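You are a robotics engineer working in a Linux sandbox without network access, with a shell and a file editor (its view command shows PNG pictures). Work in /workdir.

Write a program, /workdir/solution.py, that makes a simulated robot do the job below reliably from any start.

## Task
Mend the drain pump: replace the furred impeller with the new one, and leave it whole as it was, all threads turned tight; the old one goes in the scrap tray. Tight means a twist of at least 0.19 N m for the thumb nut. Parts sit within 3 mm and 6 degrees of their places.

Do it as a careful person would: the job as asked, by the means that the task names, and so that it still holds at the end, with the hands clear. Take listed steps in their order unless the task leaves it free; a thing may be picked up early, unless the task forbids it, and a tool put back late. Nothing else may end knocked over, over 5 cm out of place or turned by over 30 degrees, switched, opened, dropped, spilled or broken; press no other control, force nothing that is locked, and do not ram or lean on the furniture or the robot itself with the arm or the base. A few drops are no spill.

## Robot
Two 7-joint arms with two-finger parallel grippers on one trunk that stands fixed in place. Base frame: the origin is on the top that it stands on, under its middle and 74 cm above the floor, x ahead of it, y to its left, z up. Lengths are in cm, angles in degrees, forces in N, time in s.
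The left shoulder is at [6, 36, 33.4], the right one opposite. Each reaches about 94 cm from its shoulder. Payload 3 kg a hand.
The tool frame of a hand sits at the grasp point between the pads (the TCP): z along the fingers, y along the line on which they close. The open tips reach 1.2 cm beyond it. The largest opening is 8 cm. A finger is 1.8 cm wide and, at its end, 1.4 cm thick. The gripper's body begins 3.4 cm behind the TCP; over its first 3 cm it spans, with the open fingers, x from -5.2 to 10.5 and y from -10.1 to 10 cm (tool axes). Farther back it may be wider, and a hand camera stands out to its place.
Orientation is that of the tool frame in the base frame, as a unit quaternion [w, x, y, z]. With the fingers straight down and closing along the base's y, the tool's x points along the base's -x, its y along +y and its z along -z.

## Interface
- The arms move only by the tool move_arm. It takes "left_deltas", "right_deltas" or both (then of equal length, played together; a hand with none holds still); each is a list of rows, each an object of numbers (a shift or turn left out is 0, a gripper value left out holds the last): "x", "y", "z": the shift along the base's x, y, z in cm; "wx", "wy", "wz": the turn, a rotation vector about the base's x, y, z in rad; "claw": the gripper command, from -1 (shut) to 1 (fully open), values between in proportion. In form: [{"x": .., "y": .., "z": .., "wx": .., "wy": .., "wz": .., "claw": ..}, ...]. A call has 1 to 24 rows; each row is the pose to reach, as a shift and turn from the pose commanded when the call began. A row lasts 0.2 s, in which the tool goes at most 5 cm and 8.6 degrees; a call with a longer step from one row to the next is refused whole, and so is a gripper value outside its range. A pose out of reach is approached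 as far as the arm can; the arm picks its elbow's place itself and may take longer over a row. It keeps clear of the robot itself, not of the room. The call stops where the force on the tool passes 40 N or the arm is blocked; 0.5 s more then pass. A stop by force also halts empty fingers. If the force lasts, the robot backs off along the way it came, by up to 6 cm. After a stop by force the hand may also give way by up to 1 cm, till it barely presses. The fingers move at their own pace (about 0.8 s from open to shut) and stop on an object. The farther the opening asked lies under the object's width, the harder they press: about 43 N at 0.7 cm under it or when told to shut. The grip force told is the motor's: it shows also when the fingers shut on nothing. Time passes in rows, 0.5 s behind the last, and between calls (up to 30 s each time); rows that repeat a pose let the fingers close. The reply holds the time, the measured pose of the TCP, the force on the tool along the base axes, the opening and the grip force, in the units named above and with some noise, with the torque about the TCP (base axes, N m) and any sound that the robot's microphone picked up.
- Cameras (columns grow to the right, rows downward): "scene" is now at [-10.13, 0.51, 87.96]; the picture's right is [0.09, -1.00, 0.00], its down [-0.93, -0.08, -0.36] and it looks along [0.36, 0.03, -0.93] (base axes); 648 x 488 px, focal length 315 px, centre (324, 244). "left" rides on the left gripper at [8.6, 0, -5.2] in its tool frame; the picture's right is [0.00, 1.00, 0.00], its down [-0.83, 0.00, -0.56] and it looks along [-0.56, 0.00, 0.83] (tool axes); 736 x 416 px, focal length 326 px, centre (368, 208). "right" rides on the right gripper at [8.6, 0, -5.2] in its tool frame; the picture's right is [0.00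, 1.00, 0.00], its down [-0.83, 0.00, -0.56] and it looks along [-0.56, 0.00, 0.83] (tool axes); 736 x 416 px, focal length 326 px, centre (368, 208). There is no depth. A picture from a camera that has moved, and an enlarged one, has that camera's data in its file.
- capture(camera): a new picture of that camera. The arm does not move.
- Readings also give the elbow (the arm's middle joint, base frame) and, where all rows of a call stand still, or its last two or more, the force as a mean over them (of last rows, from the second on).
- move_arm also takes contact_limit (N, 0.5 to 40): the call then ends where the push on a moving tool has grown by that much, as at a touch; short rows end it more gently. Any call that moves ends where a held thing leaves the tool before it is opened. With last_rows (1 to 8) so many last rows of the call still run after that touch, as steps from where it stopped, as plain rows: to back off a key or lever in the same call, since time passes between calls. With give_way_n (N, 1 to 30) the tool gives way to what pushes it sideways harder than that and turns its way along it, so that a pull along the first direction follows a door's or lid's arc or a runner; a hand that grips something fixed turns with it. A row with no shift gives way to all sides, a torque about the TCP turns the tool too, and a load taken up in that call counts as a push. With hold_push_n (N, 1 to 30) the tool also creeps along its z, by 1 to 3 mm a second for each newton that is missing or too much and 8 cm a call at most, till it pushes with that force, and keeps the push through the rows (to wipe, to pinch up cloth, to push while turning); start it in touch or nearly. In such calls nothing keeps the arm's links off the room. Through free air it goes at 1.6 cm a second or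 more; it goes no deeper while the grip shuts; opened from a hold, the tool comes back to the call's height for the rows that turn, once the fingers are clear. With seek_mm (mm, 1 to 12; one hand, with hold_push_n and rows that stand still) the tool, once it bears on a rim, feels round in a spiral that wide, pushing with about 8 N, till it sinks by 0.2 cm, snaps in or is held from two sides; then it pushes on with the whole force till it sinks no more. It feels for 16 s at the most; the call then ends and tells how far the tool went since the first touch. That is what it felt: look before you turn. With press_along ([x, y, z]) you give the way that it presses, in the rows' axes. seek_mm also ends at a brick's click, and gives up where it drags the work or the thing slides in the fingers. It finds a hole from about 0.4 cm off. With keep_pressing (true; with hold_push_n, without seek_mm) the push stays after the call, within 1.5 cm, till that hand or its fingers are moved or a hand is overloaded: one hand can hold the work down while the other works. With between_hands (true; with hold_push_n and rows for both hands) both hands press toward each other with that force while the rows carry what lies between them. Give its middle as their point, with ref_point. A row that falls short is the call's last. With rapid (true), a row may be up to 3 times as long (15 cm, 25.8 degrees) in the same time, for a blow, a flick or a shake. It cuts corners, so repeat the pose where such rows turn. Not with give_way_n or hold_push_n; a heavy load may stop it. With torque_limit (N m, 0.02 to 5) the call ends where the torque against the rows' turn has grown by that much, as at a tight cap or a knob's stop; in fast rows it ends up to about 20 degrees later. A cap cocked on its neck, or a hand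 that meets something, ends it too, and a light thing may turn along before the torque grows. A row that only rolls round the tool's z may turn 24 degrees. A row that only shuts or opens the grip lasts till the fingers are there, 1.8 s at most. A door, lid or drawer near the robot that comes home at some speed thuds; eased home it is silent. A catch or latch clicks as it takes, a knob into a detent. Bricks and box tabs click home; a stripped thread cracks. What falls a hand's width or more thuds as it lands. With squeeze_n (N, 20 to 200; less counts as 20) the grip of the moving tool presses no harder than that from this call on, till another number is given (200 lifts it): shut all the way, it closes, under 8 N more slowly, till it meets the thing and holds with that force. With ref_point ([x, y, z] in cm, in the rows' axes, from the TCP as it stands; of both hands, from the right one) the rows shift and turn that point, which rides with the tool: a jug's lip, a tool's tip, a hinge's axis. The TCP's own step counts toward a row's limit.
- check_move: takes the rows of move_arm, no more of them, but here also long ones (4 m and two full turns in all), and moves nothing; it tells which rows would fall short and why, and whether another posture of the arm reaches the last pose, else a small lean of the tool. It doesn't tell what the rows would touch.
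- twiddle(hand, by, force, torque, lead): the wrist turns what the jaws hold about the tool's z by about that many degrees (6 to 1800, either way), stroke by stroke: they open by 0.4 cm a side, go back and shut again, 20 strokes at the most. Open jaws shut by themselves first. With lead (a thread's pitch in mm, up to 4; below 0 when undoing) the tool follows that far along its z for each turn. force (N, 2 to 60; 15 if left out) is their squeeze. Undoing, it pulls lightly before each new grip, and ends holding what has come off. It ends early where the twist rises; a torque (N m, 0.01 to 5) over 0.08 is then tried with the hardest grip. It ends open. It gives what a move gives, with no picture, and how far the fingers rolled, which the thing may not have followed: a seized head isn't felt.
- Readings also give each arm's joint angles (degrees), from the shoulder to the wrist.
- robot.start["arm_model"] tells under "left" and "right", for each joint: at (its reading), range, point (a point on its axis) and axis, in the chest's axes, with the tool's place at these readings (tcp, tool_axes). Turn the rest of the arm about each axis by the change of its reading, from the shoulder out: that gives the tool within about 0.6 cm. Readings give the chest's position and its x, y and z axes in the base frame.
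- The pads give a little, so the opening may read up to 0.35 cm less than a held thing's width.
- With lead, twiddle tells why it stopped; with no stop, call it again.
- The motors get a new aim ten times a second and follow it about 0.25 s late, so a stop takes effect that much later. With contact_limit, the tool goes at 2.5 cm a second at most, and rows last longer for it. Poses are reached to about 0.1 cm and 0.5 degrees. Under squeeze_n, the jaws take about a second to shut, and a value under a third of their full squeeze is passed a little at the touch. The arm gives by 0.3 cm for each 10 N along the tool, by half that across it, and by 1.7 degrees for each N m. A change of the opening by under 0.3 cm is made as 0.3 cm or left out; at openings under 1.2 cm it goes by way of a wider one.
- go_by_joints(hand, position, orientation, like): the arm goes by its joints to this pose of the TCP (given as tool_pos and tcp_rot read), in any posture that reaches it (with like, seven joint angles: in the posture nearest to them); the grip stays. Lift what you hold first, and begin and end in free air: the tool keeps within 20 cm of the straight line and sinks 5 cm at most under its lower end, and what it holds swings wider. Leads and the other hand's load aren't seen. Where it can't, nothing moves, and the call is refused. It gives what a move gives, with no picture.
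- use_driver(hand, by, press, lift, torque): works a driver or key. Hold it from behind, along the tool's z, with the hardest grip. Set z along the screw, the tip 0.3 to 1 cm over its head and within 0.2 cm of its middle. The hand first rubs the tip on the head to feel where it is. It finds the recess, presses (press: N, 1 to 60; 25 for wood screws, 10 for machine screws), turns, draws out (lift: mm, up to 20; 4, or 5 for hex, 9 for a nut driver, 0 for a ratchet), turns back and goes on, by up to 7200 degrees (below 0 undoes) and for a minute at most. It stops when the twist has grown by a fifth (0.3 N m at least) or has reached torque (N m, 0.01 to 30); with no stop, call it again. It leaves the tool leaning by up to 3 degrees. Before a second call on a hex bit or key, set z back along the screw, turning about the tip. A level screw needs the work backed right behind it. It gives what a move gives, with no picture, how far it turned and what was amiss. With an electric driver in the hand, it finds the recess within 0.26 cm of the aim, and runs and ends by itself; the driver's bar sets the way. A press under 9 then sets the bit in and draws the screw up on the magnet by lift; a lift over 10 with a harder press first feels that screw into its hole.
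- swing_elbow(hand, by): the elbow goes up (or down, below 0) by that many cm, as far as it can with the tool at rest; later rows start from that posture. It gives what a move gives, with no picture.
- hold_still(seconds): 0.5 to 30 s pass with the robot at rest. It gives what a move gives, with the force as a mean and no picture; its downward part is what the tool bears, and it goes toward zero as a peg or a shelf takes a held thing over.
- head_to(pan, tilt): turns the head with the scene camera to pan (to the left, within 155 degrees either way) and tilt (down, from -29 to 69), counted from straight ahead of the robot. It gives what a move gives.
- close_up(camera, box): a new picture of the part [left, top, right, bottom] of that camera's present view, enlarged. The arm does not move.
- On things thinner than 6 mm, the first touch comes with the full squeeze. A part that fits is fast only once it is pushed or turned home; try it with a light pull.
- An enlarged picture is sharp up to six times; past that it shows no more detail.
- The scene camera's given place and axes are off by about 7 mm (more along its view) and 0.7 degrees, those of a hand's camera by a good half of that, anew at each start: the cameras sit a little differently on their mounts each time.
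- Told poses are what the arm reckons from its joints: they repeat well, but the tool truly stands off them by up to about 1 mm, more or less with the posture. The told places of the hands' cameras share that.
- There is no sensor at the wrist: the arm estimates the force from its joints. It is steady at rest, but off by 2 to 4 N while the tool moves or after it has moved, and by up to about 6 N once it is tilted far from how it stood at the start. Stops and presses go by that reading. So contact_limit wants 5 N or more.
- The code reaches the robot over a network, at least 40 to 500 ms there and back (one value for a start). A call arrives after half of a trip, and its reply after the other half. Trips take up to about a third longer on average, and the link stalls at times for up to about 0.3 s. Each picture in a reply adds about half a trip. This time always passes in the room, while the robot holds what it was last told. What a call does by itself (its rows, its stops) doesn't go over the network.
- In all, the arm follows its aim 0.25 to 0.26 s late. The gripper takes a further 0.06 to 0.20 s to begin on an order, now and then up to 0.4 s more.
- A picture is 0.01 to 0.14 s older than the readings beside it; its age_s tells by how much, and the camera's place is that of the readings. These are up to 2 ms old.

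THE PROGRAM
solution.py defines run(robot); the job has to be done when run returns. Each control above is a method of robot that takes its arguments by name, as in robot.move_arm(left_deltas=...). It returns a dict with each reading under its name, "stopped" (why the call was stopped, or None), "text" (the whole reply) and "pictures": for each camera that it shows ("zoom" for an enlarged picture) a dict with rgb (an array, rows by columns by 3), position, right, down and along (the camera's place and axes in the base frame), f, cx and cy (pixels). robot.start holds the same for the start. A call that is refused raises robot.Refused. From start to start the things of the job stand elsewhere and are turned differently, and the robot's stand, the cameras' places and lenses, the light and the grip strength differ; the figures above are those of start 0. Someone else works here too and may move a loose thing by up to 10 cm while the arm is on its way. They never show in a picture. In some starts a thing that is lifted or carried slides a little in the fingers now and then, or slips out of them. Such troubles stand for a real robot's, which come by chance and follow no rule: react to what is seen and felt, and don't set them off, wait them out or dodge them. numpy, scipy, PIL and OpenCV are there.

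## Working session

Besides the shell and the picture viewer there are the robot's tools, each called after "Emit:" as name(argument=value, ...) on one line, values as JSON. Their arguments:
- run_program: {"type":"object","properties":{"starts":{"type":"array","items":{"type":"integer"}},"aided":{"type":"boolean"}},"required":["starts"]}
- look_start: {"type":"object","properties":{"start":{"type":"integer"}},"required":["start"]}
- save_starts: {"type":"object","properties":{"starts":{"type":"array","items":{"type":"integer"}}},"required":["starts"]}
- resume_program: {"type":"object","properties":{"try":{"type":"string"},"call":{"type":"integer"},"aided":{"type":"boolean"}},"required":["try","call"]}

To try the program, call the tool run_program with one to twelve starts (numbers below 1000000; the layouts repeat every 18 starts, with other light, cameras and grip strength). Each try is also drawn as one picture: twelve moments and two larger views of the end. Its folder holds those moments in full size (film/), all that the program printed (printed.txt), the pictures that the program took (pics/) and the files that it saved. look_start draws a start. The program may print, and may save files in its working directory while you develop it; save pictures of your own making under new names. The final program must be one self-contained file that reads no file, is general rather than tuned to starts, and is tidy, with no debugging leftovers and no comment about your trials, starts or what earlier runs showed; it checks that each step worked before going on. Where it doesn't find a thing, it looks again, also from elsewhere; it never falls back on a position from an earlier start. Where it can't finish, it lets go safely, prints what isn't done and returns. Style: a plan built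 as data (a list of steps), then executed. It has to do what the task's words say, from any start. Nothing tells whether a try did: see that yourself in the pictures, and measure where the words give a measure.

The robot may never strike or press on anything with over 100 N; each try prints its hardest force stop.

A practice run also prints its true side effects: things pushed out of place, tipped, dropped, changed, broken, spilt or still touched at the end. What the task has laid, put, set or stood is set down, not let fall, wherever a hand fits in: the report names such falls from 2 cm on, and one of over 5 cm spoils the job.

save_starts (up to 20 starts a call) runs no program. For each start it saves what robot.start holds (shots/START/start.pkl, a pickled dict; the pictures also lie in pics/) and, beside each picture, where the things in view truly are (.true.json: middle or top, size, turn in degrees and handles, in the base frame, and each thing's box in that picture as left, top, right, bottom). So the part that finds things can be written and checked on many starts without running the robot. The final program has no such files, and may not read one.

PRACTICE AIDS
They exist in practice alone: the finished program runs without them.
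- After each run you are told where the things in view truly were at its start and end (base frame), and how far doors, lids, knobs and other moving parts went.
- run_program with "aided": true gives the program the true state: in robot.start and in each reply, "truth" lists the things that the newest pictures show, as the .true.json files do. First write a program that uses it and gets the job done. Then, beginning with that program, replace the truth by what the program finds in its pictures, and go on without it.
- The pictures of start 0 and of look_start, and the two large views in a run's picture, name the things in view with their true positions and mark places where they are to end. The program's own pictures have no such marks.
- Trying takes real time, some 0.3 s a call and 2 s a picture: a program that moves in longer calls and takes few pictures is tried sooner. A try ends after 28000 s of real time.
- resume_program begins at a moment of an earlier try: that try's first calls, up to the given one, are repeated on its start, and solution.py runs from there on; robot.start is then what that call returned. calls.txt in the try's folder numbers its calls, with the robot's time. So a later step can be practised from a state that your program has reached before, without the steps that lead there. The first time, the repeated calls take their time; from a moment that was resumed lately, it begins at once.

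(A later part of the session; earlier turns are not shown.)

```bash
cd /workdir && cat my/p/c_vision.py
```

```text
# ---------------------------------------------------------------- seeing

# Hue and strength are the angle and length of (log(red / green), log(blue / green)) against the picture's middle tone.
# Each colour: hue, its tolerance, least and most strength.
COLOURS = {"red": (-3, 28, 0.5, 9), "brass": (-80, 20, 0.28, 9), "tan": (-60, 25, 0.2, 0.8), "cream": (-70, 30, 0.1, 0.35),
           "green": (-150, 35, 0.15, 9), "blue": (130, 32, 0.3, 9)}
SEEN, DIRECTIONS = 0.55, 8


class View:
    """A hand camera's picture, with the tool at this place and the jaws so wide; fix is how the camera sits on its mount."""

    def __init__(self, picture, place, width, fix):
        axes = Rotation.from_matrix(np.array([picture["right"], picture["down"], picture["along"]], float).T)
        self.tool = pose(place, axes.as_matrix() @ CAMERA_MOUNT[:3, :3].T)
        self.mount, self.hand = self.tool @ CAMERA_MOUNT, (finger_shapes(width), self.tool)
        self.cam = self.mount @ fix
        self.focal, self.centre = picture["f"], np.array([picture["cx"], picture["cy"]], float)
        self.size = np.array(picture["rgb"].shape[1::-1])
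        smooth = cv2.GaussianBlur(picture["rgb"].astype(np.float32), (0, 0), 1.0)
        self.tone, levels = np.log(smooth + 20), np.log(smooth + 10)
        self.grain = max(float(np.median(np.abs(np.diff(self.tone, axis=1)).mean(2))), 0.0025)
        chroma = levels[..., [0, 2]] - levels[..., [1]]
        red, blue = np.moveaxis(chroma - np.median(chroma, axis=(0, 1)), 2, 0)
        self.hue, self.strength = np.degrees(np.arctan2(blue, red)), np.hypot(red, blue)
        self.light = levels[..., 1] - np.median(levels[..., 1])

    def project(self, points, cam=None):
        local = apply(inverse(self.cam if cam is None else cam), points)
        return local[..., :2] / np.maximum(local[..., 2:], 0.5) * self.focal + self.centre

    def inside(self, uv, margin=4):
        return np.all((uv > margin) & (uv < self.size - margin), axis=-1)

    def shows(self, points, bodies):
        return self.inside(self.project(points)) & ~hidden([self.hand, *bodies], self.cam[:3, 3], points)

    def likeness(self, kind):
        """How much each pixel looks like a colour, like paper or like an edge, from 0 to 1."""
        if kind in COLOURS:
            hue, tolerance, least, most = COLOURS[kind]
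            strong = np.minimum(2.5 * self.strength / least - 1.6, 4 - 3 * self.strength / most).clip(0, 1)
            return strong * np.exp(-(wrapped(self.hue - hue) / tolerance) ** 4)
        if kind == "grey":
            return (2 - self.strength / 0.11).clip(0, 1)
        if kind == "paper":
            return self.likeness("grey") * np.clip(self.light * 4, 0, 1)
        slope = np.sqrt(sum(np.square(d).mean(2) for d in np.gradient(self.tone, axis=(0, 1)))) / self.grain
        return cv2.dilate(np.clip(slope / 4 - 0.5, 0, 1), np.ones((3, 3)))

    def edge_maps(self):
        """For each direction, how near each pixel is to an edge that faces that way, rather than to clutter."""
        dv, du = np.gradient(self.tone, axis=(0, 1))
        slope = np.sqrt((du * du + dv * dv).mean(2)) + 1e-6
        edge, maps = np.clip(slope / self.grain / 3 - 0.7, 0, 1), []
        for k in range(DIRECTIONS):
            cos, sin = math.cos(k * math.pi / DIRECTIONS), math.sin(k * math.pi / DIRECTIONS)
            facing = np.square(du * cos + dv * sin).mean(2) / slope ** 2
            maps.append(cv2.GaussianBlur(cv2.dilate(edge * facing ** 5, np.ones((5, 5))), (0, 0), 1.5))
        return np.array(maps) - 0.5 * np.mean(maps, axis=0)

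    def uncovered(self, bodies):
        """The pixels in which none of these bodies shows."""
        v, u = np.mgrid[2:self.size[1]:4, 2:self.size[0]:4]
        rays = np.c_[(np.c_[u.ravel(), v.ravel()] - self.centre) / self.focal, np.ones(u.size)]
        covered = hidden([self.hand, *bodies], self.cam[:3, 3], apply(self.cam, 200 * rays)).reshape(u.shape)
        return 1 - cv2.resize(cv2.dilate(covered.astype(np.float32), np.ones((3, 3))), tuple(self.size))

    def steps_near(self, uv, normals, reach):
        """The places and strengths of the steps in tone along each normal."""
        offsets = np.arange(-reach - 2, reach + 3, dtype=float)
        profile = 0
        for side in (-2, 0, 2):
            at = (uv + side * normals[:, ::-1] * [1, -1] - 0.5)[:, None] + offsets[:, None] * normals[:, None]
            profile += cv2.remap(self.tone, at.astype(np.float32), None, cv2.INTER_LINEAR, borderMode=cv2.BORDER_REPLICATE) / 3
        slope = np.sqrt(np.square(profile[:, 2:] - profile[:, :-2]).mean(2)) / 2 / self.grain
        before, here, after = slope[:, :-2], slope[:, 1:-1], slope[:, 2:]
        peak = (here >= before) & (here > after) & (here > 2.5)
        places = offsets[2:-2] + 0.5 * (before - after) / np.minimum(before - 2 * here + after, -1e-9) * peak
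        return places, np.where(peak, here / (here + 6), 0)


def sweep(thing, views, bodies, middle, reach, step):
    """The upright pose within reach of middle at which the thing's marks match best, and how well: 1 for each view."""
    evidence = []
    for view in views:
        uncovered = view.uncovered(bodies)
        for kind, points in thing.marks.items():
            likeness = view.likeness(kind.removeprefix("not "))
            evidence.append((view, points, (-likeness if kind.startswith("not ") else 1.25 * likeness - 0.25) * uncovered))
    count = sum(len(points) for kind, points in thing.marks.items() if not kind.startswith("not "))

    def best_of(middle, reach, step, yaws):
        offsets = np.arange(-reach, reach + step / 2, step)
        places = middle + lattice(offsets, offsets, [0])
        scores = np.zeros((len(yaws), len(places)))
        for (k, yaw), (view, points, match) in itertools.product(enumerate(yaws), evidence):
            uv = view.project(places[:, None] + points @ rot("z", yaw).T) - 0.5
            scores[k] += cv2.remap(match, uv.astype(np.float32), None, cv2.INTER_LINEAR).sum(1) / count
        k, i = np.unravel_index(scores.argmax(), scores.shape)
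        near = (scores[k] >= scores[k, i] - 0.02) & (np.linalg.norm(places - places[i], axis=1) < 1)
        return places[near].mean(0), yaws[k], scores[k, i]

    turn = math.degrees(step / thing.radius)
    place, yaw, _ = best_of(np.array(middle, float), reach, step, np.arange(0, thing.symmetry, max(turn, 4)))
    place, yaw, score = best_of(place, 2 * step, step / 4, yaw + np.arange(-6, 7))
    return upright(*place, yaw), score


def orientations(part, least, most):
    """Evenly spread turns of a part with its tilt between these bounds."""
    spins = np.arange(0, part.symmetry, 60 / part.radius)
    return [rot("ZYZ", (toward, tilt, spin - toward)) for tilt in range(least, most + 1, 20) for spin in spins
            for toward in np.linspace(0, 360, max(1, round(16 * math.sin(math.radians(tilt)))), endpoint=False)]


def scan(part, views, turns, middle, supports, cover, reach, step=0.6):
    """Rough poses near middle, the likeliest first, at which a part may lie on the bench or on the supports."""
    centre, offsets = part.hull.mean(0), np.arange(-reach, reach + step / 2, step)
    places = middle + lattice(offsets, offsets, np.arange(step, 15, step))
    gaps = distance(supports, places)
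    wanted = (gaps > 0.1) & (np.minimum(gaps, places[:, 2]) < 3.5)
    places, gaps, evidence, found = places[wanted], gaps[wanted], [], []
    for view in views:
        maps = np.concatenate([view.edge_maps(), [view.likeness(part.colour) - 0.3]]) * view.uncovered(cover)
        local = apply(inverse(view.cam), places).astype(np.float32)
        evidence.append((view, np.vstack(maps).astype(np.float32), local, view.shows(places, supports + cover)))
    for turn in turns:
        height = -((part.hull - centre) @ turn[2]).min()
        lies = (places[:, 2] > height - step / 2) & ((places[:, 2] < height + step / 2) | (gaps < min(height, 2.5) + step))
        T, scores = pose(middle - turn @ centre, turn), np.zeros(len(places))
        for view, maps, local, shown in evidence:
            points, along = outline(part.shapes, T, view.cam[:3, 3], 0.25)
            some = np.linspace(0, len(points) - 1, 48).astype(int)
            points, along, inner = points[some], along[some], np.arange(48) % 4 == 0
            du, dv = (view.project(apply(T, points + 0.01 * along)) - view.project(apply(T, points))).T
            layers = np.where(inner, DIRECTIONS, np.round(np.arctan2(du, -dv) / math.pi * DIRECTIONS) % DIRECTIONS)
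            spokes = np.where(inner[:, None], 0.7, 1) * (points - centre) @ turn.T @ view.cam[:3, :3]
            x, y, z = (local[lies & shown, axis, None] + spokes[:, axis].astype(np.float32) for axis in range(3))
            if len(z):
                u, v = x / z * view.focal + (view.centre[0] - 0.5), y / z * view.focal + (view.centre[1] - 0.5)
                v = v.clip(0, view.size[1] - 1) + layers * view.size[1]
                scores[lies & shown] += cv2.remap(maps, u.astype(np.float32), v.astype(np.float32), cv2.INTER_NEAREST).mean(1) - 0.15
        for _ in range(3):
            best = scores.argmax()
            found.append((scores[best], pose(places[best] - turn @ centre, turn)))
            scores[np.abs(places - places[best]).max(1) < 2] = 0
    return [T for _, T in sorted(found, key=lambda pair: -pair[0])]


def fit(terms, spread, start=None, reaches=(8, 5, 3, 2)):
    """Fit outlines to edges. A term is (view, shapes, place, other bodies), where place(x) gives the camera's and the
    body's pose. spread is how far each number in x may be from 0. Gives x and the share of the outlines found."""
    spread = np.asarray(spread, float)
    x = np.zeros(len(spread)) if start is None else start
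    for reach in reaches:
        found = []
        for view, shapes, place, others in terms:
            cam, T = place(x)
            gap = 5 * apart(cam, T)[0] / view.focal
            points, along = outline(shapes, T, cam[:3, 3], gap, [view.hand, *others])
            keep = view.inside(view.project(apply(T, points), cam))
            if keep.sum() < 15:
                continue
            points, along = points[keep], along[keep]
            uv = view.project(apply(T, points), cam)
            normals = unit(view.project(apply(T, points + 0.01 * along), cam) - uv)[:, ::-1] * [-1, 1]
            moved = [view.project(apply(T, points), cam) for cam, T in map(place, x + np.diag(spread / 100))]
            slopes = 100 * ((np.array(moved) - uv) * normals).sum(2).T
            found.append((slopes, *view.steps_near(uv, normals, reach)))
        if not found:
            return x, 0.0
        slopes, places, strengths = (np.concatenate(column) for column in zip(*found))
        change = np.zeros(len(x))
        for width in np.geomspace(reach / 2, max(reach / 5, 0.6), 8):
            pull = strengths * np.exp(-0.5 * ((places - (slopes @ change)[:, None]) / width) ** 2)
            pull /= (pull.sum(1, keepdims=True) + 0.15) * 4 * width ** 2
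            change = np.linalg.solve(slopes.T @ (slopes * pull.sum(1, keepdims=True)) + np.eye(len(x)),
                                     slopes.T @ (pull * places).sum(1) - x / spread)
        x = x + change * spread
    return x, ((np.abs(places - (slopes @ change)[:, None]) < 1.3) & (strengths > 0)).any(1).mean()


def best_fit(terms, spread, tries, enough):
    """Fit from scattered starts until enough of the outline lies on edges."""
    starts = np.random.default_rng(0).normal(size=(tries, len(spread))) * spread
    starts[0] = 0
    best = None
    for start in starts:
        x, support = fit(terms, spread, start)
        if best is None or support > best[1]:
            best = x, support
        if best[1] >= enough:
            break
    return best


def fit_body(views, shapes, T, others, spread, tries=1, enough=0.75):
    """The pose near T at which a body fits the pictures, and the share of its outline found there."""
    terms = [(view, shapes, lambda x, view=view: (view.cam, T @ nudge(x)), others) for view in views]
    x, support = best_fit(terms, spread, tries, enough)
    return T @ nudge(x), support
```

```bash
cd /workdir && cat my/p/d_arm.py
```

```text
# ---------------------------------------------------------------- the arms

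CAMERA_MOUNT = pose((8.626, 0, -5.183), rot("y", -34.2) @ rot("z", 90))
UPPER_ARM, FOREARM, WRIST_OFFSET, HAND_LENGTH = 32.66, 39.28, 8.8, 21.04
WRIST_SWING = 155
TRAVEL_STEP, TURN_STEP, ROLL_STEP, ROWS = 3.0, 8.0, 23.0, 24
FEEL = 8.0

TRUNK = [Rod(4.7, 0, 6), Rod(2.2, 0, 9), Block((-10, 8), (-2.5, 2.5), (8.5, 10.5)), Rod(2.2, 0, 80, (0, 0, 10), rot("y", -11))]
for side in (-1, 1):
    TRUNK += [Block((-9.4, 13), (27 * side, 45 * side), (0, 5)), Rod(7, 0, 24, (6, 36 * side, 0)), Rod(7.5, 24, 41, (6, 36 * side, 0))]


def finger_shapes(width):
    return [shape for s in (-1, 1) for shape in (
        Block((-0.85, 0.85), (s * (width / 2 + 0.05), s * (width / 2 + 1.4)), (-0.55, 1), plain=True),
        Block((-1, 1), (s * (width / 2 + 1), s * (width / 2 + 2.6)), (-3.4, -0.6), plain=True))]


def pad_edges(width):
    """The edges of the finger pads as the hand's own camera sees them."""
    return [Lines(((0.88, inner, 0.97), (0.88, outer, 0.97)), ((0.88, outer, 0.8), (0.88, outer, -0.52)),
                  ((-0.88, inner, -0.52), (-0.88, outer * 0.98, -0.52)), ((-0.88, inner, -0.52), (-0.88, inner, 0.1)))
            for inner, outer in ((s * width / 2, s * (width / 2 + 0.925)) for s in (-1, 1))]


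def hand_balls(opening):
    """The hand as balls in the tool frame: their middles and radii."""
    def on_fingers(xs, outs, zs):
        return lattice(xs, np.outer((-1, 1), np.add(outs, opening / 2)).ravel(), zs)
    groups = [(on_fingers((-0.47, 0.47), (0.43, 1), (0.77, -0.05)), 0.45), (on_fingers([0], [1.2], [-1.2]), 1.0),
              (on_fingers([0], [1.7], [-2.6]), 1.0), (lattice((-1.2, 1.2), np.linspace(-9.1, 9.1, 11), [-4.4]), 1.05),
              (lattice([0], np.linspace(-8, 8, 7), [-8]), 2.5), (lattice([-4], (-0.5, 0.5), (-6, -8)), 1.5),
              (lattice((8.5, 10), (-0.5, 0.5), (-5.6, -7.6)), 1.25), (lattice([5], [0], [-9]), 2.5),
              (lattice([0], [0], (-13, -18, -23, -27)), 5.0), (lattice([4.4], [4.4], [-14.5]), 3.0)]
    return np.vstack([middles for middles, _ in groups]), np.concatenate([np.full(len(middles), r) for middles, r in groups])


def room_below(tools, opening):
    """How far the hand may sink from each tool pose before it is all but on the bench."""
    middles, radii = hand_balls(opening)
    tips = tools[..., 2, 3] - np.abs(tools[..., 2, :3]) @ np.add(FINGER_TIP, (0, opening / 2 + 1.4, 0))
    others = apply_all(tools, middles[radii >= 1])[..., 2] - radii[radii >= 1]
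    return np.minimum(tips - 0.1, others.min(-1) - 0.4)


def most_upright(part, grasp):
    """The pose, tipped as little as the hand allows and on the bench or just over it, in which this grasp can leave a part."""
    turns = Rotation.from_rotvec(np.outer(range(-175, 181, 5), grasp[:3, 1]), degrees=True).as_matrix()
    poses = np.array([pose((0, 0, -(part.hull @ turn[2]).min()), turn) for turn in turns])
    gaps = -room_below(poses @ grasp, part.grip.opening).clip(None, 0)
    best = np.where((gaps < 1.2) & (tilt_of(poses @ grasp) > 101), tilt_of(poses) + 15 * gaps, np.inf).argmin()
    return raised(poses[best], gaps[best] + 0.01 * (gaps[best] > 0))


def stretch(start, goal, step=TRAVEL_STEP):
    """Evenly spaced poses on the straight way to a goal that is turned by less than half a turn."""
    length, angle = apart(start, goal)
    count = max(1, math.ceil(length / step), math.ceil(angle / TURN_STEP))
    turn = Rotation.from_matrix(goal[:3, :3] @ start[:3, :3].T).as_rotvec()
    return [pose(start[:3, 3] + share * (goal - start)[:3, 3], Rotation.from_rotvec(share * turn).as_matrix() @ start[:3, :3])
            for share in np.arange(1, count + 1) / count]


def rolling(start, degrees, rise=0.0, step=ROLL_STEP):
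    """Poses that turn a downward tool about the upright; above 0 undoes a right-hand thread."""
    count = max(1, math.ceil(abs(degrees) / step))
    return [raised(start, share * rise) @ upright(yaw=-share * degrees) for share in np.arange(1, count + 1) / count]


class Arm:
    """One arm with its gripper and camera. T is where the tool is, aim where it was last told to be."""

    def __init__(self, robot, side):
        self.robot, self.side, self.sign = robot, side, 1 if side == "left" else -1
        self.model, self.chest = robot.start["arm_model"][side], np.array(robot.start["chest position"])
        self.shoulder = self.chest + self.model["point"][0]
        self.fix, self.calibrated, self.refused = np.eye(4), False, []
        self.read(robot.start)
        self.aim = self.T

    def read(self, reply):
        def value(name):
            return reply[f"{self.side}_{name}"]
        w, x, y, z = value("tcp_rot")
        self.T = pose(value("tool_pos"), Rotation.from_quat((x, y, z, w)).as_matrix())
        self.width, self.twist, self.joints = value("width"), value("ft_torque")[2], np.array(value("joint angles"))

    @property
    def yaw(self):
        return self.angles(self.aim)[0]

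    def look(self):
        """Take a picture. The tool has to hang free: its pose is also taken as its aim."""
        view = View(self.robot.capture(camera=self.side)["pictures"][self.side], self.T[:3, 3], self.width, self.fix)
        self.T = self.aim = view.tool
        return view

    def rows(self, poses, **extra):
        rows, last = [], np.zeros(3)
        for T in poses:
            turn = Rotation.from_matrix(T[:3, :3] @ self.aim[:3, :3].T).as_rotvec()
            last = min((turn + 2 * math.pi * k * unit(turn) for k in (0, -1)), key=lambda way: np.linalg.norm(way - last))
            numbers = map(float, [*(T - self.aim)[:3, 3], *last])
            rows.append(dict(zip(("x", "y", "z", "wx", "wy", "wz"), numbers), **extra))
        return {f"{self.side}_deltas": rows}

    def move(self, poses, opening=None, **options):
        """Go through the poses. Gives True where a limit among the options ended the motion."""
        claw = {} if opening is None else {"claw": opening / 4 - 1}
        for first in range(0, len(poses), ROWS):
            some = poses[first:first + ROWS]
            try:
                reply = self.robot.move_arm(**self.rows(some, **claw), **options)
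            except self.robot.Refused as refusal:
                raise Trouble(f"a move was refused: {refusal}") from refusal
            self.read(reply)
            stop = reply["stopped"] or ("out of reach" if "out of reach" in reply["text"] else None)
            self.aim = self.T if stop else some[-1]
            if stop and ("as much as was asked" in stop or "by the amount asked" in stop):
                return True
            if stop == "out of reach":
                self.refused.append(some[-1])
            if stop:
                raise Trouble(f"the {self.side} arm was stopped: {stop}")
        return False

    def jaws(self, opening, **options):
        self.move([self.aim], opening, **options)

    def feel_to(self, *goals, limit=FEEL, step=0.5):
        """Go straight from goal to goal, gently; gives True at a touch."""
        poses = [self.aim]
        for goal in goals:
            poses += stretch(poses[-1], goal, step)
        return self.move(poses[1:], contact_limit=limit)

    def come_down(self, tool, beyond=0.0, limit=FEEL):
        """Come straight down on a pose, making good the arm's own error shortly before; gives True at a touch."""
        if self.feel_to(raised(tool, self.aim[2, 3] - tool[2, 3] - 0.3), raised(tool, 2.7), limit=limit):
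            return True
        self.aim = self.T
        return self.feel_to(raised(tool, 2.4), raised(tool, -beyond), limit=limit, step=0.2)

    def raise_elbow(self):
        """Bring the elbow back up once it has wandered far round."""
        if abs(self.joints[2]) > 40:
            with contextlib.suppress(self.robot.Refused):
                self.read(self.robot.swing_elbow(hand=self.side, by=20))
                self.aim = self.T

    def first_short(self, poses, after=0):
        """The index of the first pose, from after on, that the robot says it would not reach; their number if none."""
        found = re.search(r"fall short: rows? ([\d, ]+)", self.robot.check_move(**self.rows(poses))["text"])
        short = [int(row) - 1 for row in re.findall(r"\d+", found.group(1))] if found else []
        return min([k for k in short if k >= after], default=len(poses))

    def reaches(self, poses, lead_in=()):
        """Whether the robot says it would reach all these poses, coming by way of the lead-in."""
        def thinned(some, count):
            return [some[k] for k in np.unique(np.linspace(len(some) - 1, 0, min(count, len(some))).round().astype(int))]
        lead_in = thinned(lead_in, ROWS // 2)
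        poses = lead_in + thinned(poses, ROWS - len(lead_in))
        return self.first_short(poses, len(lead_in)) == len(poses)

    def links(self, joints):
        """The tool's pose, and each joint's point and axis, at these joint angles."""
        T, points, axes = pose(self.chest), [], []
        for point, axis, angle in zip(self.model["point"], self.model["axis"], np.radians(joints - self.model["at"])):
            points.append(apply(T, point))
            axes.append(T[:3, :3] @ axis)
            turn = cv2.Rodrigues(np.multiply(axis, angle))[0]
            T = T @ pose(point - turn @ point, turn)
        return T @ pose(self.model["tcp"], np.transpose(self.model["tool_axes"])), np.array(points), np.array(axes)

    def elbow_along(self, poses):
        """The two bends of the elbow, now and at each pose, as the robot turns its joints as little as it can."""
        joints, found = self.joints, []
        for goal in poses + poses[-1:]:
            for share in (1 / 3, 1 / 2, 1):
                T, points, axes = self.links(joints)
                found.append(points[2:4])
                slopes = np.c_[np.cross(axes, T[:3, 3] - points) / 100, axes].T
                gap = np.r_[(goal - T)[:3, 3] / 100, cv2.Rodrigues(goal[:3, :3] @ T[:3, :3].T)[0].ravel()]
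                joints = joints + np.degrees(slopes.T @ np.linalg.solve(slopes @ slopes.T + 1e-5 * np.eye(6), share * gap))
        return np.array(found[::3])

    def easy_yaw(self, places):
        """The yaw in the middle of the wrist's range, for a tool at each place."""
        out = places - self.shoulder
        return np.degrees(np.arctan2(out[..., 1], out[..., 0])) - 45 * self.sign

    def angles(self, tools):
        """Yaw, pitch and roll of tool poses, with the yaw counted within the wrist's range."""
        yaw, roll, pitch = Rotation.from_matrix(tools[..., :3, :3] @ rot("y", 180)).as_euler("ZXY", degrees=True).T
        easy = self.easy_yaw(tools[..., :3, 3])
        return easy + wrapped(yaw - easy), pitch, roll

    def crossing(self, start, goal, swing=False):
        """Poses from start to goal that keep the wrist in its range: straight, or swinging round the shoulder."""
        def numbers(T):
            x, y, z = T[:3, 3] - self.shoulder
            return np.array([*((math.hypot(x, y), math.atan2(y, x)) if swing else (x, y)), z, *self.angles(T)])

        def tool(a, b, z, *angles):
            x, y = (a * math.cos(b), a * math.sin(b)) if swing else (a, b)
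            return pose(self.shoulder + (x, y, z), pointing_down(*angles))

        fine = np.array([tool(*row) for row in np.linspace(numbers(start), numbers(goal), 25)])
        lengths, angles = apart(fine[1:], fine[:-1])
        count = max(1, math.ceil(24 * max(lengths.max() / TRAVEL_STEP, angles.max() / TURN_STEP)))
        return [tool(*row) for row in np.linspace(numbers(start), numbers(goal), count + 1)[1:]]

    def posture(self, tools, opening):
        """For many tool poses at once: the balls that make up the hand and the forearm, and the arm's stretch."""
        middles, radii = hand_balls(opening)
        hand, axis = apply_all(tools, middles), tools[:, :3, 2]
        out = tools[:, :3, 3] - HAND_LENGTH * axis - self.shoulder
        out -= WRIST_OFFSET * unit(out - (out * axis).sum(1, keepdims=True) * axis)
        span, way = np.linalg.norm(out, axis=1, keepdims=True), unit(out)
        along = (span ** 2 + UPPER_ARM ** 2 - FOREARM ** 2) / (2 * span)
        elbow = along * way + np.sqrt(np.maximum(UPPER_ARM ** 2 - along ** 2, 0)) * unit((0, 0, 1) - way[:, 2:] * way)
        forearm = self.shoulder + out[:, None] + np.array([0, 0.15, 0.3, 0.45])[:, None] * (elbow - out)[:, None]
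        return np.concatenate([hand, forearm], axis=1), np.r_[radii, [5.5] * 4], span[:, 0]
```

```bash
cd /workdir && cat my/p/e_bench.py
```

```text
# ---------------------------------------------------------------- the bench: what stands where, and where an arm can go

HOVER, CEILING, ELBOW_ROOM = 6.0, 46.0, 10.0
BACK_OF_BENCH = [Block((45, 150), (-200, 200), (0, 150))]


def leaning_cost(tools, most=80):
    """The cost of each tool pose for not pointing straight down: infinite where it leans too far or to a side."""
    lean = 180 - tilt_of(tools)
    return np.where((lean > most) | (np.abs(tools[:, 2, 1]) > 0.36), np.inf, lean / 5)


def shunning(tools, failed):
    """The extra cost of tool poses for being like one that has failed."""
    length, angle = apart(tools, failed)
    return np.where((length < 1.5) & (angle < 10), np.inf, 10 * np.exp(-length / 4 - angle / 25))


class Bench:
    def __init__(self, robot):
        self.arms = [Arm(robot, side) for side in ("left", "right")]
        self.pump, self.tray, self.leaflet = make_pump(), make_tray(), make_leaflet()
        self.parts = [make_nut("left nut", STUD_Y), make_nut("right nut", -STUD_Y), make_plate(), make_housing(),
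                      make_impeller("furred impeller", "tan"), make_impeller("new impeller", "blue")]
        self.things = {thing.name: thing for thing in (self.pump, self.tray, self.leaflet, *self.parts)}
        self.worker, self.overviews = None, []

    def bodies(self, *skip):
        """The bodies of all that has been found, without these things and what they carry."""
        return [(TRUNK, np.eye(4))] + [thing.body for thing in self.things.values()
                                       if not thing.lost and thing not in skip and thing.carrier not in skip]

    def carried_by(self, carrier):
        return [part for part in self.parts if part.carrier is carrier]

    # ---- going places

    def effort(self, arm, tools, opening, skip=(), margin=0.2, wary=True):
        """How awkward each tool pose is for an arm: infinite where it is out of reach or too near to something,
        and if wary, also where the arm has failed before."""
        balls, radii, span = arm.posture(tools, opening)
        swing = np.abs(arm.angles(tools)[0] - arm.easy_yaw(tools[:, :3, 3]))
        cost = (32 - span).clip(0) ** 2 / 10 + (span - 62).clip(0) ** 2 / 8 + (swing / 100) ** 2
        cost[(span < 20) | (span > 70.5) | (swing > WRIST_SWING) | (room_below(tools, opening) < 0)] = np.inf
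        cost += sum(shunning(tools, refused) for refused in arm.refused if wary)
        open_ = np.isfinite(cost)
        trunk, *things = self.bodies(*skip)
        own = (distance([trunk], balls[open_]) - radii).min(1, initial=FAR)
        room = (distance(things + [(BACK_OF_BENCH, self.pump.T)], balls[open_]) - radii).min(1, initial=FAR)
        cost[open_] += np.where(np.minimum(own, room) < margin, np.inf, (8 - own).clip(0) ** 2 / 6 + (3.5 - room).clip(0) ** 2)
        return cost

    def effort_to_work(self, arm, tools, part, carrier):
        """The effort of coming down on each tool pose to take or leave a part there; on the pump, only upright."""
        on_pump = carrier is self.pump
        cost = leaning_cost(tools, 4 if on_pump else 80)
        if on_pump and isinstance(part, Nut):
            low, high = self.free_swing(arm, part)
            cost += np.abs(arm.angles(tools)[0] - (low + high) / 2) / 3 + (2000 / (high - low) if high > low else np.inf)
        for rise, weight in ((0, 1), (HOVER / 2, 0.1), (HOVER, 0.1)):
            open_ = np.isfinite(cost)
            if open_.any():
                skip = (part, self.pump) if on_pump else (part,)
                cost[open_] += weight * self.effort(arm, raised(tools[open_], rise), part.grip.opening, skip)
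        return cost

    def free_swing(self, arm, nut):
        """The ends of the longest run of yaws through which a hand has room to turn on a nut's stud."""
        seat = self.pump.T @ nut.seats[0]
        yaws = arm.easy_yaw(seat[:3, 3]) + np.arange(-150, 151, 5)
        tools = np.array([nut.tool(yaw, seat) for yaw in yaws])
        free = np.isfinite(self.effort(arm, tools, nut.grip.opening, (nut, self.pump), margin=1.0))
        runs = [list(run) for is_free, run in itertools.groupby(range(len(yaws)), free.__getitem__) if is_free]
        longest = max(runs, key=len, default=[0])
        return yaws[longest[0]], yaws[longest[-1]]

    def first_too_near(self, arm, poses):
        """The index of the first pose that would take the elbow too near the back of the bench; their number if none."""
        now, *gaps = distance([(BACK_OF_BENCH, self.pump.T)], arm.elbow_along(poses)).min(1)
        return next((k for k, gap in enumerate(gaps) if gap < min(ELBOW_ROOM, now - 0.1)), len(poses))

    def can_follow(self, arm, poses, lead_in=()):
        whole = [*lead_in, *poses]
        return self.first_too_near(arm, whole) == len(whole) and arm.reaches(poses, lead_in)

    def travel(self, arm, goal, opening=None):
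        """Go to a pose in free air by the lowest clear way, if there is one; an empty hand opens as asked on the way."""
        start, load = arm.aim, self.carried_by(arm)
        for floor, swing in itertools.product(np.arange(min(start[2, 3], goal[2, 3]), CEILING + 3, 3), (False, True)):
            first, last = (raised(T, max(0, min(floor, CEILING) - T[2, 3])) for T in (start, goal))
            across = arm.crossing(first, last, swing)
            tools, poses = np.array(across), stretch(start, first) + across + stretch(last, goal)
            if (np.isfinite(self.effort(arm, tools, max(arm.width, opening or 0), load, margin=1.2, wary=False)).all()
                    and all(distance(self.bodies(part), apply_all(tools @ part.offset, part.hull)).min() > 1.8 for part in load)
                    and self.can_follow(arm, poses)):
                arm.move(poses, opening)
                return True
        return False

    def go_over_easiest(self, arm, tools, cost, opening=None, rise=HOVER):
        """Go to rise above the cheapest tool pose that the arm can come down on from there; gives its index, or None."""
        arm.raise_elbow()
        for _ in range(40):
            best = cost.argmin()
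            if not np.isfinite(cost[best]):
                return None
            over = raised(tools[best], rise)
            high = max(arm.aim[2, 3], over[2, 3], 25)
            first, last = (raised(T, high - T[2, 3]) for T in (arm.aim, over))
            lead_in = [first, *arm.crossing(first, last, swing=True), *stretch(last, over, 8)]
            if self.can_follow(arm, stretch(over, tools[best], 2), lead_in) and self.travel(arm, over, opening):
                return best
            arm.refused.append(tools[best])
            cost = cost + shunning(tools, tools[best])
        return None

    def overview_pose(self, arm, turn):
        return pose((30, 20 * arm.sign, CEILING), pointing_down(-turn * arm.sign, 18))

    def park(self, arm):
        """Swing an arm out to its own side, or else back to where it overlooked the bench."""
        aside = arm.shoulder * (1, 1, 0) + (0, 40 * arm.sign, 40)
        arm.raise_elbow()
        if not (self.travel(arm, pose(aside, pointing_down(arm.easy_yaw(aside)))) or self.travel(arm, self.overview_pose(arm, 90))):
            raise Trouble(f"the {arm.side} arm can't get out of the way")

    def put_to_work(self, arm):
        if arm is not self.worker:
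            self.park(next(other for other in self.arms if other is not arm))
            self.worker = arm
        if not arm.calibrated:
            self.calibrate(arm)

    # ---- looking

    def view_of(self, arm, point, away, wish):
        """A picture with this point in its middle, taken from so far away and as near to the wished yaw as is easy."""
        turns = [(yaw, pitch) for yaw in range(0, 360, 15) for pitch in (0, 15, 30)]
        tools = np.array([pose(point, pointing_down(*turn)) @ pose(-apply(CAMERA_MOUNT, (0, 0, away))) for turn in turns])
        yaws, pitches = np.array(turns).T
        cost = self.effort(arm, tools, 8, margin=2) + np.abs(wrapped(yaws - wish)) / 6 + pitches / 10
        cost += 20 * np.array([hidden(self.bodies()[:1], (T @ CAMERA_MOUNT)[:3, 3], np.array([point]))[0] for T in tools])
        cost[tools[:, 2, 3] > CEILING] = np.inf
        return None if self.go_over_easiest(arm, tools, cost, 8, rise=0) is None else arm.look()

    def survey(self):
        """Find the leaflet, the pump, the tray and the new impeller from above; look from more sides while one is missing."""
        wanted = {self.leaflet: 1.5, self.pump: 1.0, self.tray: 1.5, self.things["new impeller"]: 0.7}
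        arms = sorted(self.arms, key=lambda arm: arm.sign * arm.T[1, 3])
        for arm in arms:
            inward = pose((30, 20 * arm.sign, max(arm.T[2, 3], 35)), arm.T[:3, :3])
            arm.move(stretch(arm.aim, inward), 8)
        for turns in ((45, 135, 90), (180, -45, 0)):
            for arm, turn in itertools.product(arms, turns):
                arm.move(arm.crossing(arm.aim, self.overview_pose(arm, turn)))
                self.overviews.append(arm.look())
            for thing in wanted:
                thing.lost = True
            for thing, step in wanted.items():
                T, score = sweep(thing, self.overviews, self.bodies(), (40, 0, 0), 54, step)
                if score > 0.8:
                    thing.stand(T)
            if not any(thing.lost for thing in wanted):
                break
        for thing in wanted:
            if thing.lost and thing is not self.leaflet:
                raise Trouble(f"the {thing.name} is nowhere to be seen")
        if self.pump.T[:2, 0] @ self.pump.T[:2, 3] < 0:
            self.pump.stand(self.pump.T @ upright(yaw=180))
        for part in self.parts[:-1]:
            part.stand(self.pump.T @ part.seats[0], self.pump)

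    def calibrate(self, arm):
        """Learn how the arm's camera sits on the hand, and where the pump is, from its finger pads and three views."""
        pump, easy = self.pump, arm.easy_yaw(self.pump.T[:3, 3])
        middle = apply(pump.T, (0, 0, 8))
        views = [self.view_of(arm, middle, away, easy + turn) for away, turn in ((30, 0), (21, -75), (21, 75))]
        views = [view for view in views if view]
        if len(views) < 2:
            raise Trouble(f"the {arm.side} hand can't look at the pump")

        def pad_terms(fix):
            return [(view, pad_edges(arm.width), lambda x, view=view: (view.mount @ fix @ nudge(x[:6]), view.tool), [])
                    for view in views]

        def pump_terms(fix, T):
            pieces = [(pump.shapes, np.eye(4))] + [(part.shapes, part.offset) for part in self.carried_by(pump)]
            return [(view, shapes, lambda x, view=view, offset=offset: (view.mount @ fix @ nudge(x[:6]), T @ upright(*x[6:]) @ offset),
                     [(other, T @ place) for other, place in pieces if other is not shapes] + self.bodies(pump))
                    for view in views for shapes, offset in pieces]

        x, _ = best_fit(pad_terms(np.eye(4)), (0.3, 0.3, 0.5, 0.01, 0.01, 0.01), 40, 0.9)
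        fix, guesses = nudge(x[:6]), [upright(*pump.T[:2, 3], 0, yaw_of(pump.T))]
        for view in views:
            view.cam = view.mount @ fix
        if not any(other.calibrated for other in self.arms):
            rough, _ = sweep(pump, views, self.bodies(pump), guesses[0][:3, 3], 3, 0.5)
            guesses = [rough, rough @ upright(yaw=180)]
        spread = (0.15, 0.1, 0.15, 0.5, 0.5, 0.5, 0.3, 0.3, 0.05, 1.5)
        fits = [(*best_fit(pad_terms(fix) + pump_terms(fix, T), spread, 4, 0.7), T) for T in guesses]
        x, support, T = max(fits, key=lambda found: found[1])
        if support < SEEN:
            raise Trouble(f"the {arm.side} camera's pictures don't match the pump")
        arm.fix, arm.calibrated = fix @ nudge(x[:6]), True
        pump.stand(T @ upright(*x[6:]))

    def refresh_pump(self, view):
        others = self.bodies(self.pump) + [part.body for part in self.carried_by(self.pump)]
        T, support = fit_body([view], *self.pump.body, others, (0.08, 0.08, 0.005, 0.01, 0.01, 0.1))
        if support > SEEN:
            self.pump.stand(T)

    def fit_part(self, view, part, start):
        """The pose near start at which a picture shows a part that is at rest, and the share of its outline found."""
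        across, along = part.play if part.carrier is self.pump else (0.2, 0.01)
        spread = (across, across, along, 0.1, 0.1, 4) if part.level else (0.1, 0.1, 0.1, 2, 2, 2)
        return fit_body([view], part.shapes, start, self.bodies(part), spread, tries=6)

    def see_on_pump(self, view, part):
        """Whether the picture shows the part on the pump, about where it is believed to be; notes its exact pose."""
        self.refresh_pump(view)
        T, support = self.fit_part(view, part, part.T)
        if support > SEEN:
            part.stand(T, self.pump)
        return support > SEEN

    def see_loose(self, view, thing, reach=14):
        """Whether the picture shows a loose thing within reach of where it was last; notes its pose."""
        last, step = thing.T, max(0.3, reach / 70) if thing in self.parts else 0.8
        T, score = sweep(thing, [view], self.bodies(thing, thing.carrier or thing), last[:3, 3], reach, step)
        seen = score > 0.35
        if thing in self.parts:
            yaws = range(0, thing.symmetry, 15) if thing.symmetry < 90 else [0]
            starts = [last] + [T @ upright(yaw=yaw) for yaw in yaws if seen and thing.level]
            T, support = max((self.fit_part(view, thing, start) for start in starts), key=lambda found: found[1])
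            seen = support > SEEN
        if seen:
            turns = round(wrapped(yaw_of(last) - yaw_of(T)) / thing.symmetry)
            thing.stand(T @ upright(yaw=turns * thing.symmetry), thing.carrier)
        return seen

    def best_lie(self, views, part, starts, dismissed, spread=(0.4, 0.4, 0.4, 8, 8, 8)):
        """Fit a part from each start, away from its twin and from dismissed places.
        Gives the best credit, for outline, colour, being in sight and resting on something, and that pose."""
        others, colours = self.bodies(part), [view.likeness(part.colour) for view in views]
        taken = dismissed + [other.centre for other in self.parts if other is not part and other.radius == part.radius]

        def tried(start):
            T, support = fit_body(views, part.shapes, start, others, spread)
            hull, centre = apply(T, part.hull), apply(T, part.hull.mean(0))
            inner = centre + 0.7 * (hull - centre)
            pixels = [view.project(inner[view.shows(inner, others)]).astype(int) for view in views]
            shown = np.concatenate([colour[uv[:, 1], uv[:, 0]] for colour, uv in zip(colours, pixels)])
            if len(shown) < len(inner) / 2 or any(np.linalg.norm(centre - place) < 1.5 for place in taken):
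                return 0.0, T
            gap = min(hull[:, 2].min(), distance(others, hull).min())
            doubts = (1 - len(shown) / len(views) / len(inner)) / 4, (0.7 - shown.mean()) / 2, max(-gap - 0.1, gap - 0.7)
            return support - np.clip(doubts, 0, 0.25).sum(), T
        return max(map(tried, starts), key=lambda pair: pair[0])

    def see_fallen(self, views, part, T, reach, dismissed):
        """How well, and in which pose, pictures from several sides best show the part lying within reach of T."""
        supports, cover = self.bodies(part, self.leaflet)[1:], self.bodies(self.pump, self.tray, part)
        middle = apply(T, part.hull.mean(0)) * (1, 1, 0)
        credit, T = self.best_lie(views, part, [T, self.pump.T @ part.seats[0]], dismissed)
        for least, most in ((0, 20), (40, 180)):
            if credit < 0.85:
                starts = scan(part, views, orientations(part, least, most), middle, supports, cover, reach)
                credit, T = self.best_lie(views, part, [T, *starts[:20]], dismissed)
        half = pose((0, 0, part.hull[:, 2].max() / 2))
        spun = [T @ upright(yaw=spin) for spin in range(0, part.symmetry, 20)]
        flat = [upright(*(T @ half)[:2, 3], 0, yaw_of(T)) @ half @ pose(turn=rot("x", flip)) @ inverse(half) for flip in (0, 180)]
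        credit, T = self.best_lie(views, part, flat, dismissed, (0.4, 0.4, 0.02, 0.1, 0.1, 8))
        return max((credit + 0.04, T), self.best_lie(views, part, spun, dismissed), key=lambda pair: pair[0])

    def note_lie(self, part, T):
        """Note that a part has been found at this pose: on its place on the pump, in the tray or loose."""
        off_seat = (inverse(self.pump.T) @ T)[:3, 3] - part.seats[0, :3, 3]
        in_tray = np.abs(apply(inverse(self.tray.T) @ T, part.hull.mean(0)))
        carrier, floor = (self.tray, TRAY_FLOOR) if np.all(in_tray < (5.9, 4.4, 3)) else (None, 0)
        if tilt_of(T) < 4 and np.hypot(*off_seat[:2]) < 0.3 and -0.3 < off_seat[2] < 1.2:
            part.stand(upright(*T[:3, 3], yaw_of(T)), self.pump)
        elif tilt_of(T) < 5 and T[2, 3] < floor + 0.25:
            part.stand(upright(*T[:2, 3], floor, yaw_of(T)), carrier)
        else:
            part.stand(T, carrier)

    def views_of(self, point, away):
        """Pictures of a point from up to three sides, taken one by one."""
        for turn in (0, 115, -115):
            view = self.view_of(self.worker, point, away, self.worker.easy_yaw(point) + turn)
            if view:
                yield view

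    def search(self, thing):
        """Look for a loose thing from several sides, first at its last place and then around it; look closely at a find."""
        last, dismissed = thing.T, []
        for shift in ((0, 0, 0), *circle(20, 0, 6), *circle(40, 0, 10)):
            guess, views = pose(shift) @ last, []
            for view in self.views_of(np.r_[guess[:2, 3], 3], 29):
                if not thing.lost and self.see_loose(view, thing, reach=40):
                    return
                views.append(view)
            for _ in range(2 if thing in self.parts and len(views) > 1 else 0):
                credit, T = self.see_fallen(views, thing, guess, 15, dismissed)
                if credit < 0.5:
                    break
                centre = apply(T, thing.hull.mean(0))
                close = list(self.views_of(centre, 15 + thing.radius))
                credit, T = self.see_fallen(close if len(close) > 1 else close + views, thing, T, 3, dismissed)
                if credit > 0.65:
                    self.note_lie(thing, T)
                    return
                dismissed.append(centre)
        raise Trouble(f"the {thing.name} can't be found")

    def bareness(self, views, places, radius):
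        """For each place, the share of the bench within this radius that the pictures show bare; below 0 if they show something."""
        points = (places[:, None] + np.vstack([circle(radius, 0, 16), circle(radius / 2, 0, 8), [(0, 0, 0)]])).reshape(-1, 3)
        grey, seen = np.zeros(len(points)), np.zeros(len(points))
        for view in views:
            shown = view.shows(points, self.bodies())
            u, v = view.project(points[shown]).astype(int).T
            grey[shown] += view.likeness("grey")[v, u] > 0.2
            seen += shown
        grey, seen = grey.reshape(len(places), -1), seen.reshape(len(places), -1)
        return np.where((2 * grey < seen).sum(1) > 1, -1, (seen > 0).mean(1))

    def free_spots(self, part):
        """Upright poses on the bare bench around the pump, places by yaws, and the room that the part has in each."""
        offsets = np.arange(-36, 37, 3)
        places = self.pump.T[:3, 3] * (1, 1, 0) + lattice(offsets, offsets, [0])
        places = places[self.bareness(self.overviews, places, part.radius + 3) > 0.5]
        spots = np.array([upright(*place, yaw) for place in places for yaw in range(0, 360, 30)]).reshape(-1, 12, 4, 4)
        footprint = np.unique(np.c_[part.hull[:, :2].round(), np.ones(len(part.hull))], axis=0)
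        return spots, distance(self.bodies(part), apply_all(spots, footprint)).min(2)
```

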